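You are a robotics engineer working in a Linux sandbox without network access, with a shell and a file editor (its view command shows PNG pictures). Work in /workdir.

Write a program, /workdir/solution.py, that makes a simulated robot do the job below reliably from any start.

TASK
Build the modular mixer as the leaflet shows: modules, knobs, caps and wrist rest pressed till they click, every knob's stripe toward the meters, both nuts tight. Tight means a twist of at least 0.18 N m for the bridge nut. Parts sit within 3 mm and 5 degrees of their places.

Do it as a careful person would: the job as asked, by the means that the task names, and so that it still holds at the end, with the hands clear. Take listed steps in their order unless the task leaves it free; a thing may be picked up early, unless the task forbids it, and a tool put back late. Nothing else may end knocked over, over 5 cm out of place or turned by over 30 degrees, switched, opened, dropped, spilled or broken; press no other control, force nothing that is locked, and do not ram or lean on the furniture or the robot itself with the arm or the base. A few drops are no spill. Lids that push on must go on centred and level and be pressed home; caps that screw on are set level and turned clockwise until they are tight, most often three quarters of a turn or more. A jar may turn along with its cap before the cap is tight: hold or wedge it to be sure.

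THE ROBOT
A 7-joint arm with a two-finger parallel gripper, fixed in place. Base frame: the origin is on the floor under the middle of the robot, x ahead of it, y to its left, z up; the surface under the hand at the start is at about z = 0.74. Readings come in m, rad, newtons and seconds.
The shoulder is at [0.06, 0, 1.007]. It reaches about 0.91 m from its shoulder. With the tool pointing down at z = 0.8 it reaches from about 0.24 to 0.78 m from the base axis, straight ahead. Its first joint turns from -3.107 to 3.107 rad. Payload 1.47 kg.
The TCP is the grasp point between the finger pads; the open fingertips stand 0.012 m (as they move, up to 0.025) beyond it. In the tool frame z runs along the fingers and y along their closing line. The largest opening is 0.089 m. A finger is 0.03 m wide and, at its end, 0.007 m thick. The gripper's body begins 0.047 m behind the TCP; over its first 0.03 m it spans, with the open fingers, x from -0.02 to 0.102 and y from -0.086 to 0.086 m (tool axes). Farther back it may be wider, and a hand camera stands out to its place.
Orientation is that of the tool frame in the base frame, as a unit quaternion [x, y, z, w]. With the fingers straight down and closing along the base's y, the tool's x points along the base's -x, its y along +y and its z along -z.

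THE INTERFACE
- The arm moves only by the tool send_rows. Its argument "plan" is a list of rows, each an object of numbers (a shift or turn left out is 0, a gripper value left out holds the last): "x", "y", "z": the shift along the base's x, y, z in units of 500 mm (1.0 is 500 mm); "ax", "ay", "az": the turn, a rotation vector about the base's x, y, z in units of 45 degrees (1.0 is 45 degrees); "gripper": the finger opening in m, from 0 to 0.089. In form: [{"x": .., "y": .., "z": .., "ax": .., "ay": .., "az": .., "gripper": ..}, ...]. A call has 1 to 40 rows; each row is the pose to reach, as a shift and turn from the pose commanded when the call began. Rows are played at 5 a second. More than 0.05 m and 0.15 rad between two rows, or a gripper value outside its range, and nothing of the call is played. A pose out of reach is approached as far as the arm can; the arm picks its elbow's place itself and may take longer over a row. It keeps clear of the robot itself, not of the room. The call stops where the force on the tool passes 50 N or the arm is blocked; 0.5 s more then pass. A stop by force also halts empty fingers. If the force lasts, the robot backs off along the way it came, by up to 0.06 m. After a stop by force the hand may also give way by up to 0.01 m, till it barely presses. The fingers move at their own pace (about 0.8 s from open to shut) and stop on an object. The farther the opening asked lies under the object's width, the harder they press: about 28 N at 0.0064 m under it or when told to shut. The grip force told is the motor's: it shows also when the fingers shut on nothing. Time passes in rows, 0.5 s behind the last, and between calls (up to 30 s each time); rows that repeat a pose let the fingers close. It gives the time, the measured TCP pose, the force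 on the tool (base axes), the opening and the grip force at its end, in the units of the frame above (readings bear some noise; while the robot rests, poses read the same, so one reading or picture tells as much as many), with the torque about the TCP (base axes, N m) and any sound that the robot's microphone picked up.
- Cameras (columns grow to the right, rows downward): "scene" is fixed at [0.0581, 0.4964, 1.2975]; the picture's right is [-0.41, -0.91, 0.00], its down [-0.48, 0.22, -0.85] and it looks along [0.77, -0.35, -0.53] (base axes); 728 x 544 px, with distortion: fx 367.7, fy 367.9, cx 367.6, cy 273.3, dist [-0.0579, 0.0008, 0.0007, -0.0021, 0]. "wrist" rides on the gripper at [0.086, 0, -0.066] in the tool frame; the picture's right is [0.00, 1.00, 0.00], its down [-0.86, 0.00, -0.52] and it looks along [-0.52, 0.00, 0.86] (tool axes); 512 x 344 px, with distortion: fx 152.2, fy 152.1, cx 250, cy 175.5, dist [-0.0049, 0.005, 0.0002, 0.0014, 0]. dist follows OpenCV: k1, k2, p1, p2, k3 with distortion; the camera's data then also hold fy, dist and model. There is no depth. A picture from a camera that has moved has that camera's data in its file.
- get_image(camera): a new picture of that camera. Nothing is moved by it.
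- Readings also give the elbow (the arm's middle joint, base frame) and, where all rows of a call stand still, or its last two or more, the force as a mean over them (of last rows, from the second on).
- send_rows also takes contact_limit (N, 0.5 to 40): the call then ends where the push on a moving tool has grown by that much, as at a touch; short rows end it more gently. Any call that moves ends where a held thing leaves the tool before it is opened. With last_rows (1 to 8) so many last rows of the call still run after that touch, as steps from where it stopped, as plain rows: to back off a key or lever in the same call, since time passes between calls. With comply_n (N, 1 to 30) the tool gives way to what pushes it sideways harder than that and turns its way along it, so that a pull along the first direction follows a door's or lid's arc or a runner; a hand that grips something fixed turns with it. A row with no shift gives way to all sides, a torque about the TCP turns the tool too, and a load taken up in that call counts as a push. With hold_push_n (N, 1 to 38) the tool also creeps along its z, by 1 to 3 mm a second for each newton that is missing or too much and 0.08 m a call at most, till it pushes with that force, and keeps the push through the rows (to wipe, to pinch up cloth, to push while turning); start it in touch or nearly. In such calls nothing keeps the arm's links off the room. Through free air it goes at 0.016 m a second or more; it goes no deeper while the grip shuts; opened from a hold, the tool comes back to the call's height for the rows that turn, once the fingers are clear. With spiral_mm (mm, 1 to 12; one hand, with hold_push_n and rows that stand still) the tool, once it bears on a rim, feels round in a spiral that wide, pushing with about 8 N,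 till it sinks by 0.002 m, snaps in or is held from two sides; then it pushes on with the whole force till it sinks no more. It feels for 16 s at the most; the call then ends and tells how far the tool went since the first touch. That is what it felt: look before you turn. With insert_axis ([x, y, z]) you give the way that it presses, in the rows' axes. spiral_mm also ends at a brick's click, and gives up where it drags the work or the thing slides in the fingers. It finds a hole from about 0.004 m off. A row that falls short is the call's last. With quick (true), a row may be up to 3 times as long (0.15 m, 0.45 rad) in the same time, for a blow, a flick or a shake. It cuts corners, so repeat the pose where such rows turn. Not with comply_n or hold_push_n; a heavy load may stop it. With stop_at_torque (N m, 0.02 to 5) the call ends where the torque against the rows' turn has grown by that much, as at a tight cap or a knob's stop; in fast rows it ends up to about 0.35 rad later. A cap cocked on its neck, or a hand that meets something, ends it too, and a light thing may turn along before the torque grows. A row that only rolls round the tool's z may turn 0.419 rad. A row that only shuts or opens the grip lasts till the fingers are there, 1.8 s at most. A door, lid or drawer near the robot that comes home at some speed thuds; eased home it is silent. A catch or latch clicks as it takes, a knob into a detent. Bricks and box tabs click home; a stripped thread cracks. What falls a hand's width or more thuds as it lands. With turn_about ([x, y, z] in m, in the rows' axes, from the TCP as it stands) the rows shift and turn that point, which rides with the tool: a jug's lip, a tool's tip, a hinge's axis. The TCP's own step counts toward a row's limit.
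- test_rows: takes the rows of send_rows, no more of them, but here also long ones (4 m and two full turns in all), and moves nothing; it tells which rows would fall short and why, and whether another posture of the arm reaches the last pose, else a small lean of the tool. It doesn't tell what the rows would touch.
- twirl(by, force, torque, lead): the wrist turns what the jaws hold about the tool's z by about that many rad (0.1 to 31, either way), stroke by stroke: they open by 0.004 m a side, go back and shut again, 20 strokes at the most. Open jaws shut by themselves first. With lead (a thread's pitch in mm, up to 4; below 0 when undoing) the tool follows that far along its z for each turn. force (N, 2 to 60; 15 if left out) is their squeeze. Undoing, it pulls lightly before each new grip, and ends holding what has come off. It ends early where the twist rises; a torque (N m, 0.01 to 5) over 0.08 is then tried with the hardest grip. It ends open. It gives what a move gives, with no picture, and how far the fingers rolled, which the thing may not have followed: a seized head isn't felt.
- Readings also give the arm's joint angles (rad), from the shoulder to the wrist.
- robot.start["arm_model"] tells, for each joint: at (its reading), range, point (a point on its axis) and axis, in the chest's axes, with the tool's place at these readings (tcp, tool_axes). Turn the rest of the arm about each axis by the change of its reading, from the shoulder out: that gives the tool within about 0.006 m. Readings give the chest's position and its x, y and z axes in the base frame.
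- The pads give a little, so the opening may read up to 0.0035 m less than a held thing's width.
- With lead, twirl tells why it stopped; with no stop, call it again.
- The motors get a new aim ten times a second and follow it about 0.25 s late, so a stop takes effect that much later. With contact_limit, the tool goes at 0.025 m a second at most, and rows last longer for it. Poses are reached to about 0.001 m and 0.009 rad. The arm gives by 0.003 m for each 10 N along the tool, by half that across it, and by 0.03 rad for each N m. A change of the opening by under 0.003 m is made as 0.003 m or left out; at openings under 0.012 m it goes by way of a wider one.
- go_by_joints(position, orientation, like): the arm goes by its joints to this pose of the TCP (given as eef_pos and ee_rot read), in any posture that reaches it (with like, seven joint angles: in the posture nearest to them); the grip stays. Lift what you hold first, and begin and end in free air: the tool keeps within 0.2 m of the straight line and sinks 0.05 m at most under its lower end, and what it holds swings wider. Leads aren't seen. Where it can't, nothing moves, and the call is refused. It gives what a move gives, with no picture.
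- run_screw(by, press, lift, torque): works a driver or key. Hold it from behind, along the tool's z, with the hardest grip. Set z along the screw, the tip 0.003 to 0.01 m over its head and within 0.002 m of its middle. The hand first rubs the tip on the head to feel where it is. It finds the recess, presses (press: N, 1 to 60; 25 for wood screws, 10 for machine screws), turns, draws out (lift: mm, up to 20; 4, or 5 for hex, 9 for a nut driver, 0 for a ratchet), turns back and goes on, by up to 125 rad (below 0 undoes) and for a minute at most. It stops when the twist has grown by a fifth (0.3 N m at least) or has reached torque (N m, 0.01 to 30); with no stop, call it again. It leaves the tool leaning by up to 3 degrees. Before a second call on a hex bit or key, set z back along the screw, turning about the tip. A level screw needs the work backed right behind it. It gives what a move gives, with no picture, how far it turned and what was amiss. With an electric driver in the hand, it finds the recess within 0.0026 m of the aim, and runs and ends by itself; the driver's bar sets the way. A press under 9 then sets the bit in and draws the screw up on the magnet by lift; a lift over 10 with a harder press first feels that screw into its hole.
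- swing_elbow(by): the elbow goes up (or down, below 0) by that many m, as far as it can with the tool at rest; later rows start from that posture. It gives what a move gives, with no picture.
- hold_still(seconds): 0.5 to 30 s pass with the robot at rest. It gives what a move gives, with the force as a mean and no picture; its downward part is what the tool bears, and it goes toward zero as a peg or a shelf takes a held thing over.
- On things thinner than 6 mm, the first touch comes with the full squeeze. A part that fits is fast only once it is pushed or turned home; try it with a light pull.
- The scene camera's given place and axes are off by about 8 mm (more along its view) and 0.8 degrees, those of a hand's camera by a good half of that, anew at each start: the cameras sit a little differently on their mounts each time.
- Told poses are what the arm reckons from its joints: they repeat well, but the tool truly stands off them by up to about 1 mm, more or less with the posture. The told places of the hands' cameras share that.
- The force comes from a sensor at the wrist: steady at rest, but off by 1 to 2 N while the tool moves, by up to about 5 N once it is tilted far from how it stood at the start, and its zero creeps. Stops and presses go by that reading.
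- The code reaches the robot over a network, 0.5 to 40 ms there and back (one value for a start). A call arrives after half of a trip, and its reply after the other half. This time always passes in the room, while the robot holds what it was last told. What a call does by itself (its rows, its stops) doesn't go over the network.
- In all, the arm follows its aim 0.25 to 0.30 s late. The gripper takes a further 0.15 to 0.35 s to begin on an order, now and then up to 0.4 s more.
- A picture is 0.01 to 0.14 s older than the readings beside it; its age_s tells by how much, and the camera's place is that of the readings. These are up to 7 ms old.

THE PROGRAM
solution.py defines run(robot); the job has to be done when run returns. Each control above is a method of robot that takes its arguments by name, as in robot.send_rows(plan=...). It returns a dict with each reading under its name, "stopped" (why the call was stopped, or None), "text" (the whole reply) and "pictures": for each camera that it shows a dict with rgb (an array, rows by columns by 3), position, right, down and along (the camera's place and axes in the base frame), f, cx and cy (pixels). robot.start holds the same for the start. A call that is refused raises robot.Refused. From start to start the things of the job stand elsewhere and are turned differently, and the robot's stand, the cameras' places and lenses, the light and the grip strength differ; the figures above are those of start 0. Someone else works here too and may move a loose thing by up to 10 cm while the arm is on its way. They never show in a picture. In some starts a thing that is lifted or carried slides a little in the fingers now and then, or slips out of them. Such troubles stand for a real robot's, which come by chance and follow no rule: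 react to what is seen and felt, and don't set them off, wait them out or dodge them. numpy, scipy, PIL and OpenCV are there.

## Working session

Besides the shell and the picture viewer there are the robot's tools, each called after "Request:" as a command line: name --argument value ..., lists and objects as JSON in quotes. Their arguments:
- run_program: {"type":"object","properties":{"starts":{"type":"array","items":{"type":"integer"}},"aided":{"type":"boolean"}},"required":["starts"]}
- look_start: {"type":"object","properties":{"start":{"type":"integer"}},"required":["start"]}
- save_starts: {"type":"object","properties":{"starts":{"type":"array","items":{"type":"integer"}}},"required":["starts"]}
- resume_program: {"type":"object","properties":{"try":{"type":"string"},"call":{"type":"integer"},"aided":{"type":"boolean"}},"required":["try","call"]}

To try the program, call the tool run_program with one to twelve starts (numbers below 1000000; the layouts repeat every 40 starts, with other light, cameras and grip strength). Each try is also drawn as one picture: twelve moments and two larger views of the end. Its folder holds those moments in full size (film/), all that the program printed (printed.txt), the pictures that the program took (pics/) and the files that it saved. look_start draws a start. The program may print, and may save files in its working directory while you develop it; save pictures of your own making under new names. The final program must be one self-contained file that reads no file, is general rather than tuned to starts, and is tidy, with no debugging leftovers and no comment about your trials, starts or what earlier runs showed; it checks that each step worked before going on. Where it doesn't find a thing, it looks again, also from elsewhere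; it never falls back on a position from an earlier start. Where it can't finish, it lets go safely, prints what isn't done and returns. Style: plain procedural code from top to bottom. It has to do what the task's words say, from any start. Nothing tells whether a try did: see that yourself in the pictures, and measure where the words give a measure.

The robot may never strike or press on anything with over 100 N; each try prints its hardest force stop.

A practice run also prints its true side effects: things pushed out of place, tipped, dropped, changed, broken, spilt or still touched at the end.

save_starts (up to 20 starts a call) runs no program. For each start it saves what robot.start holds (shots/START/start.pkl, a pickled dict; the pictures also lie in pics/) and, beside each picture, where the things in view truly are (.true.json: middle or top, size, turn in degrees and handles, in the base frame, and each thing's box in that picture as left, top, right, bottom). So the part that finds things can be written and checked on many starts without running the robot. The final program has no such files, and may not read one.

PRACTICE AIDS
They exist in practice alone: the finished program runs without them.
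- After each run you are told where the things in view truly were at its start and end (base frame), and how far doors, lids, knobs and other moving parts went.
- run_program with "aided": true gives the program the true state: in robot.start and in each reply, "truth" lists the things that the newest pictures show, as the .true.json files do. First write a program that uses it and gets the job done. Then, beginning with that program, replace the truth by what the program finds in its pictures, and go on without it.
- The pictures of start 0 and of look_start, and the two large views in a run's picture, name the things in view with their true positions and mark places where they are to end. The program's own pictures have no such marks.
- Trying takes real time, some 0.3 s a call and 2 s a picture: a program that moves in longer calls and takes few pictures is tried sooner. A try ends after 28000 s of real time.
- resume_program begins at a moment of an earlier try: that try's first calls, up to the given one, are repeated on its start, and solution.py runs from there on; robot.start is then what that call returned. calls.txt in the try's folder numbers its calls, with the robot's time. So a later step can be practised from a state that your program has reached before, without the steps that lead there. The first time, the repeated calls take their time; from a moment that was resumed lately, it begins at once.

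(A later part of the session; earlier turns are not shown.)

```bash
cd /workdir && cat dev/build.sh; cat dev/wrap.py | head -120
```

```text
#!/bin/sh
# build.sh final | dev [resume checkpoint] [extra file]
cd /workdir/dev
cat core_models.py core_fit.py core_cal.py core_find.py core_parts.py core_fallen.py core_arm.py core_plan.py core_job.py > core_all.py
if [ "$1" = final ]; then cp core_all.py ../solution.py; exit; fi
{ cat core_all.py; echo; if [ -n "$2" ] && [ "$2" != - ]; then echo "RESUME = '/workdir/runs/$2'"; else echo "RESUME = None"; fi
  if [ -n "$3" ]; then python3 -c "print('DEV_EXTRA = [%r]' % open('$3').read())"; else echo "DEV_EXTRA = []"; fi; cat wrap.py; } > ../solution.py
python3 -m py_compile ../solution.py; rm -rf ../__pycache__


# ======================= development wrapper =======================
import pickle, time, traceback, zlib, copy
DEV = {'n': 0, 'truth': [], 'snaps': [], 'pic': 0}
def note(*a):
    with open('log.txt', 'a') as f: print(*a, file=f)
def desc(T):
    if T is None: return 'None'
    e = Rotation.from_matrix(T[:3, :3]).as_euler('ZYX', degrees=True)
    return '(%.1f %.1f %.1f|%.1f %.1f %.1f)' % (*(T[:3, 3] * 1000), *e)
def nm(t): return '%s%d.%s' % (t['kind'], [i for i, u in enumerate(things) if u is t][0] if any(u is t for u in things) else -1, t.get('colour'))
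def vs_truth(t, P=None):
    P = t['pose'] if P is None else P
    if P is None: return ''
    m = apply(P, MODELS[t['kind']]['middle']); c = [u for u in DEV['truth'] if t['kind'] in u['name']]
    if not c: return ''
    u = min(c, key=lambda u: np.linalg.norm(np.array(u['centre']) - m)); d = (m - u['centre']) * 1e3
    if np.linalg.norm(d) > 30: return ''
    return 'ERR[%.1f %.1f %.1f|%.1f] tilt %s %s' % (*d, np.degrees(wrap(heading(P[:, 0]) - np.radians(u['yaw']))), u['tilt'], u['name'][:4])
SKIP = ('time_s', 'eef_pos', 'ee_rot', 'wrist_force', 'ft_torque', 'width', 'finger_force', 'joint angles', 'elbow', 'chest position', 'chest axes', 'mean force', 'stops so far', 'truth')
class Capped(BaseException): pass
class Spy:
    def __init__(s, r): s.r = r; s.start = r.start; s.Refused = r.Refused
    def __getattr__(s, name):
        def call(**kw):
            if DEV['n'] > DEV.get('cap', 1000): raise Capped()
            r = getattr(s.r, name)(**kw); DEV['n'] += 1
            tr = r.get('truth')
            if tr: DEV['truth'] = tr['things'] if isinstance(tr, dict) else tr
            if name == 'get_image': return r
            extra = [l[:200 if name != 'twirl' else 400].replace('the force on the tool changed by as much as was asked', 'TOUCH').replace('the commanded pose is now the measured one', '') for l in r['text'].split('\n') if l.split(':')[0] not in SKIP and l.strip() and l[0] not in ' {[}]']
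            k = {a: b for a, b in kw.items() if a not in ('plan', 'insert_axis', 'position', 'orientation', 'like')}
            note('  #%d %s%s t%.0f p[%.1f %.1f %.1f] F[%.1f %.1f %.1f] Tz%.2f w%.1f g%.0f j7 %.2f j3 %.1f J%s' % (DEV['n'], len(kw['plan']) if 'plan' in kw else name, k or '', r['time_s'], *(np.array(r['eef_pos']) * 1e3), *r['wrist_force'], r['ft_torque'][2], r['width'] * 1e3, r['finger_force'], r['joint angles'][6], r['joint angles'][2], ','.join('%.1f' % j for j in r['joint angles'][:6])), *extra)
            return r
        return call
def spy(name, after=None, before=None):
    f = globals()[name]
    def g(*a, **k):
        x = before(*a, **k) if before else None
        t0 = time.process_time(); r = f(*a, **k); DEV['dt'] = time.process_time() - t0
        if after: after(r, x, *a, **k)
        return r
    globals()[name] = g
def snap(r, x):
    r['n'] = DEV['n']; DEV['last'] = r
    with open('snaps.pkl', 'ab') as f:
        pickle.dump({'n': DEV['n'], 'shot': {k: v for k, v in r.items() if k != 'rgb'}, 'png': cv2.imencode('.png', np.uint8(r['rgb']))[1], 'things': copy.deepcopy(things), 'mount': state['mount'], 'table': state.get('table'), 'truth': DEV['truth']}, f)
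def checkpoint(*a):
    d = {'state': {k: v for k, v in state.items() if k not in ('robot', 'reply')}, 'things': things, 'n': DEV['n']}
    open('ck%04d.z' % DEV['n'], 'wb').write(zlib.compress(pickle.dumps(d), 1))
def plan_note(r, x, t):
    if not r: note('PLAN none', nm(t)); return
    T = t['pose'] @ r['reach']
    note('PLAN', nm(t), 'cost %.2f w%.0f' % (r['cost'], r['width'] * 1e3), 'tilt %.0f spin %.1f' % (np.degrees(np.arccos(min(1, -T[2, 2]))), spin_of(T)), 'seat ' + desc(r['seat']) if 'seat' in r else 'land %s side %s' % (desc(r['landing']), np.round(r['side'], 1)), '%.1fs' % DEV['dt'])
def all_things(r, x, *a):
    note('FOUND %.0fs mount %s' % (DEV['dt'], desc(state['mount'])), 'missing', [nm(t) for t in missing()])
    for t, old in zip(things, x):
        if t['pose'] is not None and (old or DEV.get('all')): note('    ', nm(t), desc(t['pose']), vs_truth(t))
spy('look', snap)
spy('advance', None, lambda t: (checkpoint(), note('ADVANCE', nm(t), 'tries', t['tries'], 'call', DEV['n'])))
spy('recover', None, lambda: missing() and (checkpoint(), note('RECOVER', [nm(t) for t in missing()], 'call', DEV['n'])))
spy('plan_next', plan_note)
spy('hunt', all_things, lambda *a: [t['pose'] is None or t['kind'] == 'frame' for t in things])
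spy('lose', None, lambda t: (note('LOSE', nm(t), desc(t['pose']), 'call', DEV['n'], 'by', [f.name for f in traceback.extract_stack()[-7:-2] if f.name not in ('g', '<lambda>')]), DEV.setdefault('lost', []).append(t['kind'][:3] + str(DEV['n']))))
spy('fitted', lambda r, x, *a: DEV.update(merit=r['merit']))
spy('confirm', lambda r, x, t, *a: note('confirm @%d' % DEV['n'], nm(t), r, '%.2f' % DEV['merit'], desc(t['pose']), '' if not r else 'moved %.1f' % (1e3 * np.linalg.norm(middle(t) - x)), vs_truth(t)), lambda t, *a: middle(t))
spy('inspect', lambda r, x, t: r and note('inspect', nm(t), desc(t['pose']), vs_truth(t)))
spy('see_grip', lambda r, x, t, s: note('grip @%d' % DEV['n'], nm(t), '%.2f' % r, 'change', desc(pose((t['grip'] - x)[:3, 3], (t['grip'] @ inverse(x))[:3, :3])), vs_truth(t, s['tool'] @ t['grip'])), lambda t, s: t['grip'].copy())
spy('fit_lying', lambda r, x, t, s, *a: t is things[0] and len(s) == 1 and note('frame @%d %.2f' % (DEV['n'], r), desc(inverse(x) @ t['pose']), vs_truth(t)), lambda t, *a: t['pose'].copy())
spy('above_seat', lambda r, x, *a: (DEV.get('ab') != DEV['n'] and note('      above %.1f' % (r * 1e3)), DEV.update(ab=DEV['n'])))
spy('feed_in', lambda r, x, t, s: (note('FEED', nm(t), r), r or DEV.setdefault('miss', []).append(t['kind'][:3] + str(DEV['n']))))
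spy('press_home', lambda r, x, t, s: (note('PRESS', nm(t), r, state['heard']), r or DEV.setdefault('miss', []).append('P' + t['kind'][:3] + str(DEV['n']))))
spy('tamp', lambda r, x, t, *a: note('tamp', nm(t), '%.1f' % (r * 1e3)))
spy('stripe_error', lambda r, x, t, s: note('stripe @%d' % DEV['n'], nm(t), '%.1f' % np.degrees(r), vs_truth(t)))
spy('check_stripes', None, lambda: checkpoint())
spy('plan_clearing', lambda r, x, t: note('CLEAR', r[0] and nm(r[0])))
spy('line_up', lambda r, x, t, s: note('lined', r, '' if not r else desc(inverse(things[0]['pose'] @ s) @ state['tool'] @ t['grip'])))
real_build = build
def build():
    try: real_build()
    except Exception: note(traceback.format_exc()); raise
for extra in DEV_EXTRA: exec(extra)
real_run, real_first = run, first_look
def first_look():
    if not RESUME: return real_first()
    d = pickle.loads(zlib.decompress(open(RESUME, 'rb').read()))
    state.update(d['state']); things[:] = d['things']; DEV['n'] = d['n']
if RESUME: unwind_real = unwind; unwind = lambda t: unwind_real(t) if 'top' in state else None
def run(robot):
    t0 = time.time()
    try: real_run(Spy(robot))
    except Capped: note('CAPPED'); print('CAPPED')
    except Exception: note(traceback.format_exc()); print(traceback.format_exc()[-500:])
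    print('calls', DEV['n'], 'lost', *DEV.get('lost', [])[:5], 'miss', *DEV.get('miss', [])[:5])
```

```bash
cd /workdir && python3 - <<'E'
import glob, cv2, numpy as np
tiles=[]
for s in range(248,260):
    f=sorted(glob.glob(f'runs/031_start{s}/pics/*_wrist.png'), key=lambda p:int(p.split('/')[-1].split('_')[0]))[-1]
    im=cv2.imread(f); im=cv2.resize(im,None,fx=1.0,fy=1.0)
    cv2.putText(im,str(s),(5,20),0,0.7,(0,255,255),2); tiles.append(im)
cv2.imwrite('v/t.png',np.vstack([np.hstack(tiles[i:i+3]) for i in range(0,12,3)]))
tiles=[]
for s in range(248,260):
    im=cv2.imread(f'runs/031_start{s}/film.png')[600:1000,660:1260]
    cv2.putText(im,str(s),(5,390),0,0.7,(0,255,255),2); tiles.append(im)
cv2.imwrite('v/u.png',np.vstack([np.hstack(tiles[i:i+3]) for i in range(0,12,3)]))
E
python3 -c "
import cv2;print(cv2.imread('/workdir/runs/031_start259/film/11_1598s.png').shape)"
```

```text
(400, 640, 3)
```

View /workdir/v/t.png

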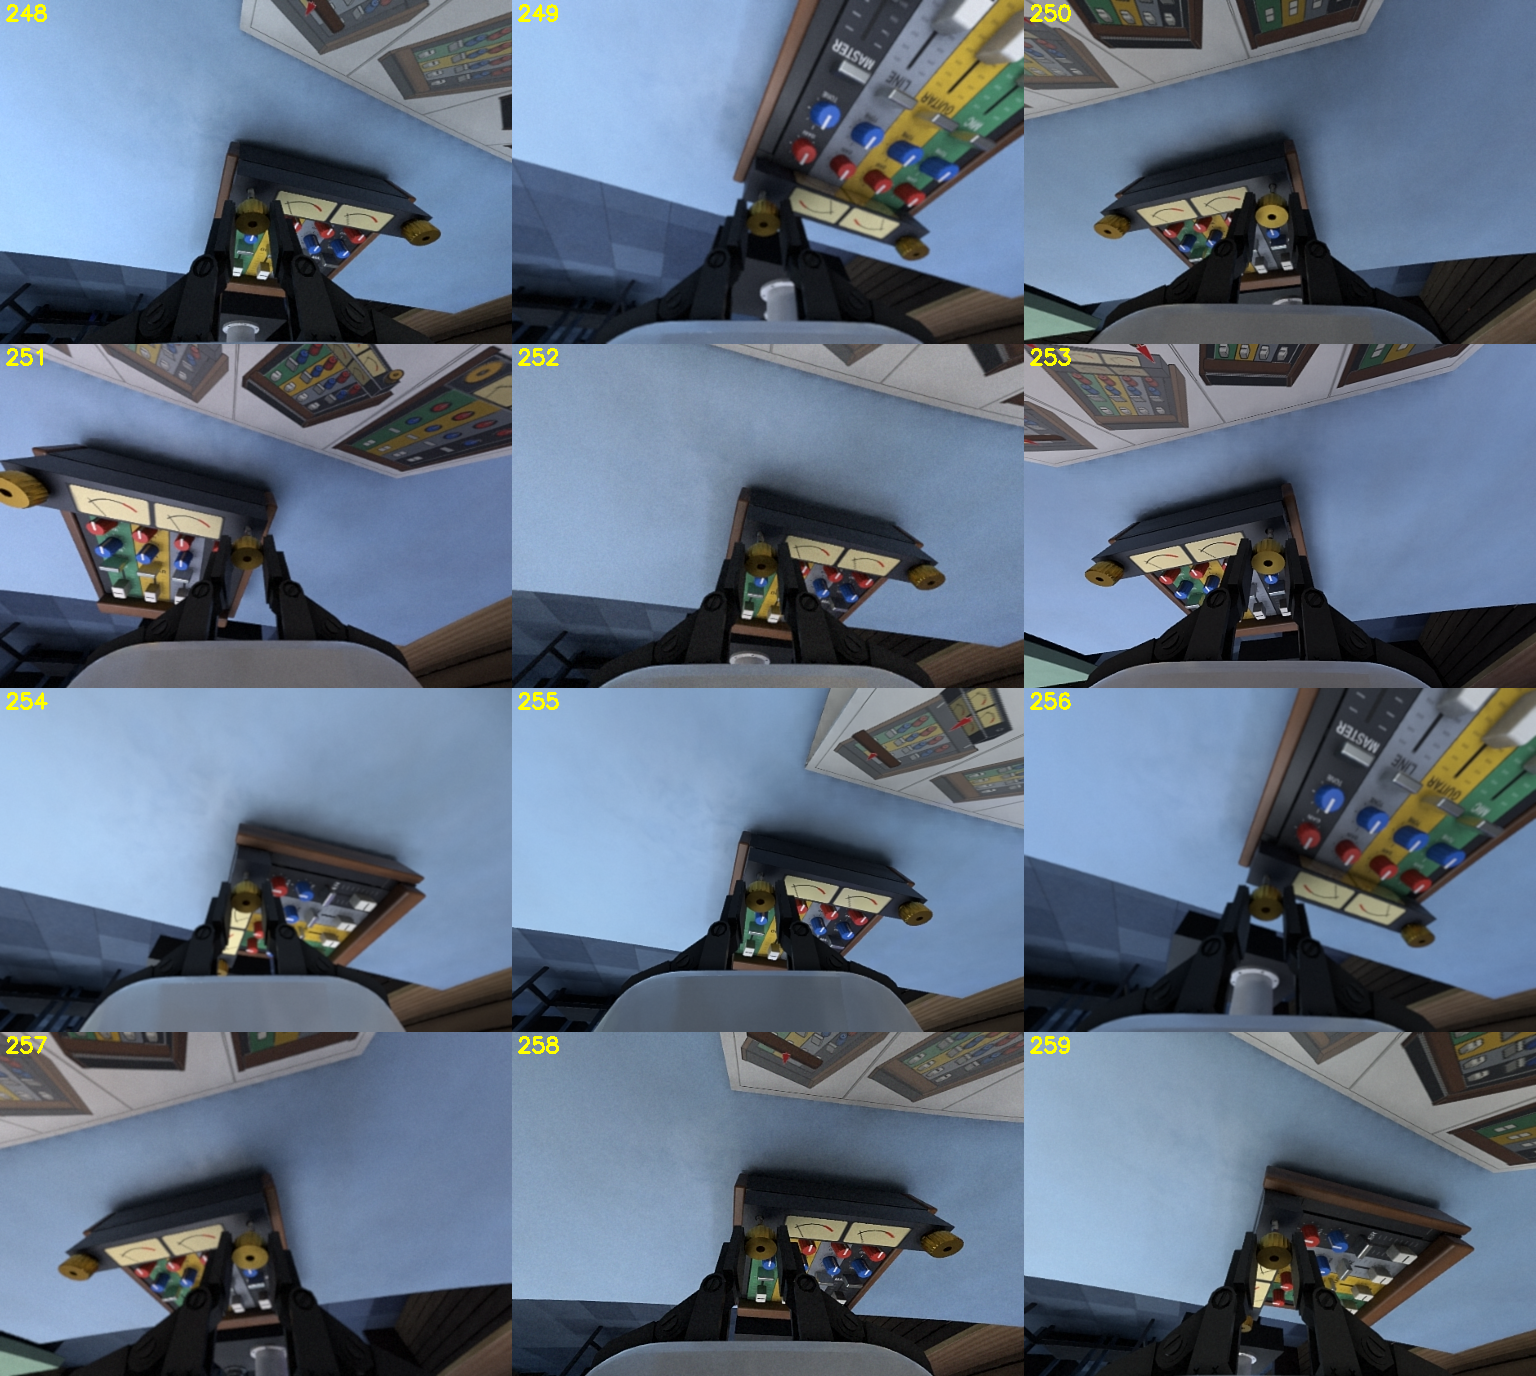

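View /workdir/v/u.png

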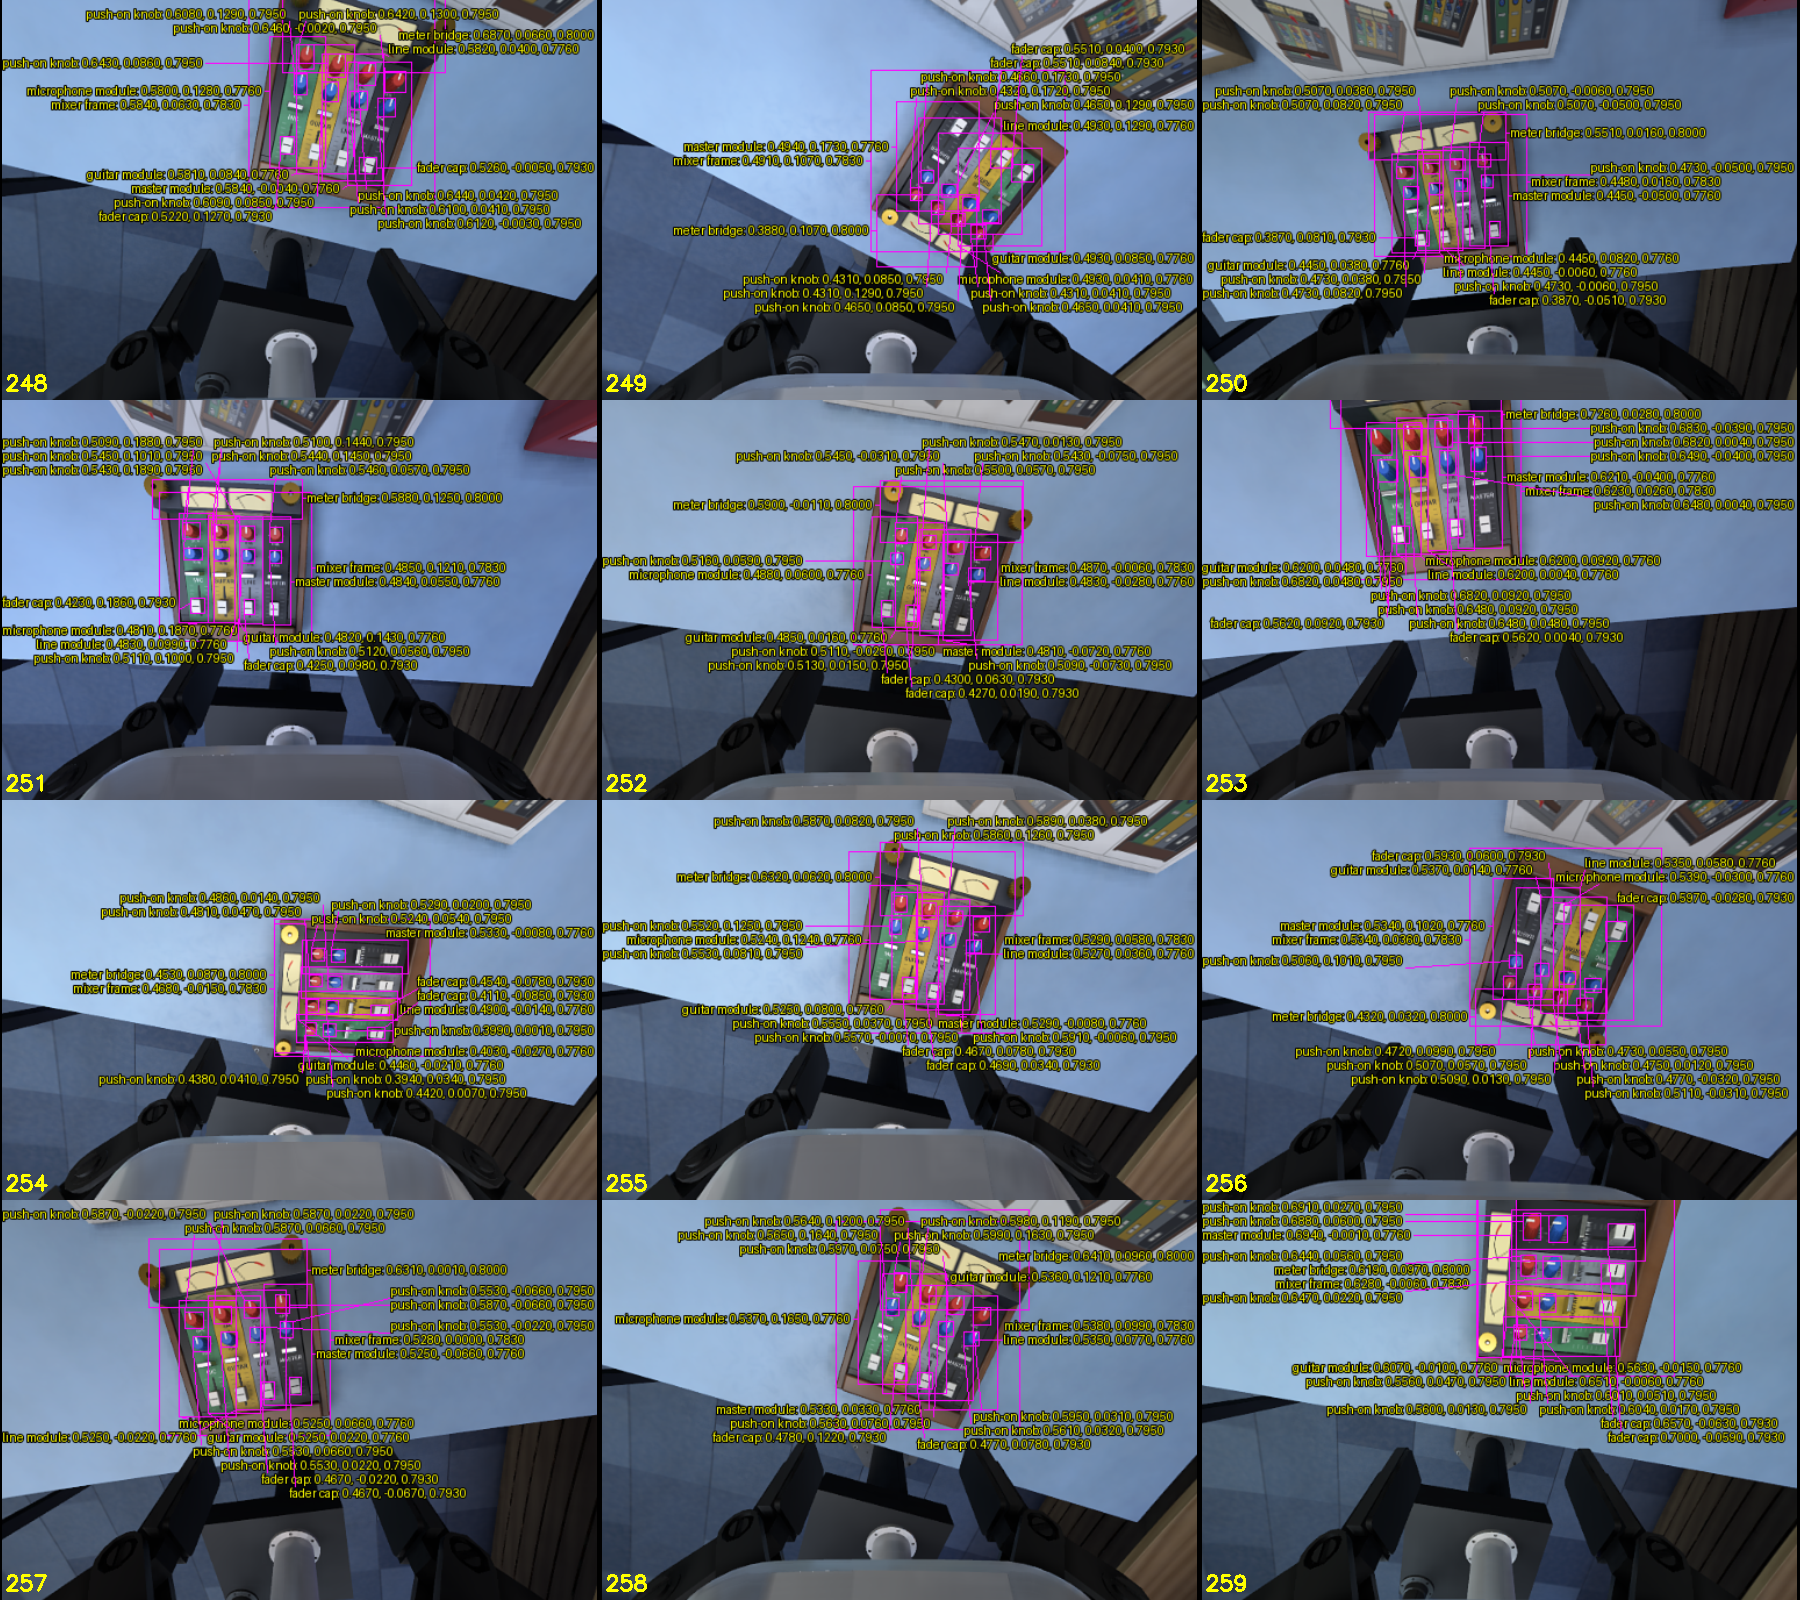

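```bash
cd /workdir && cp solution.py final_031.py && sh dev/build.sh dev
```

```text
(no output)
```

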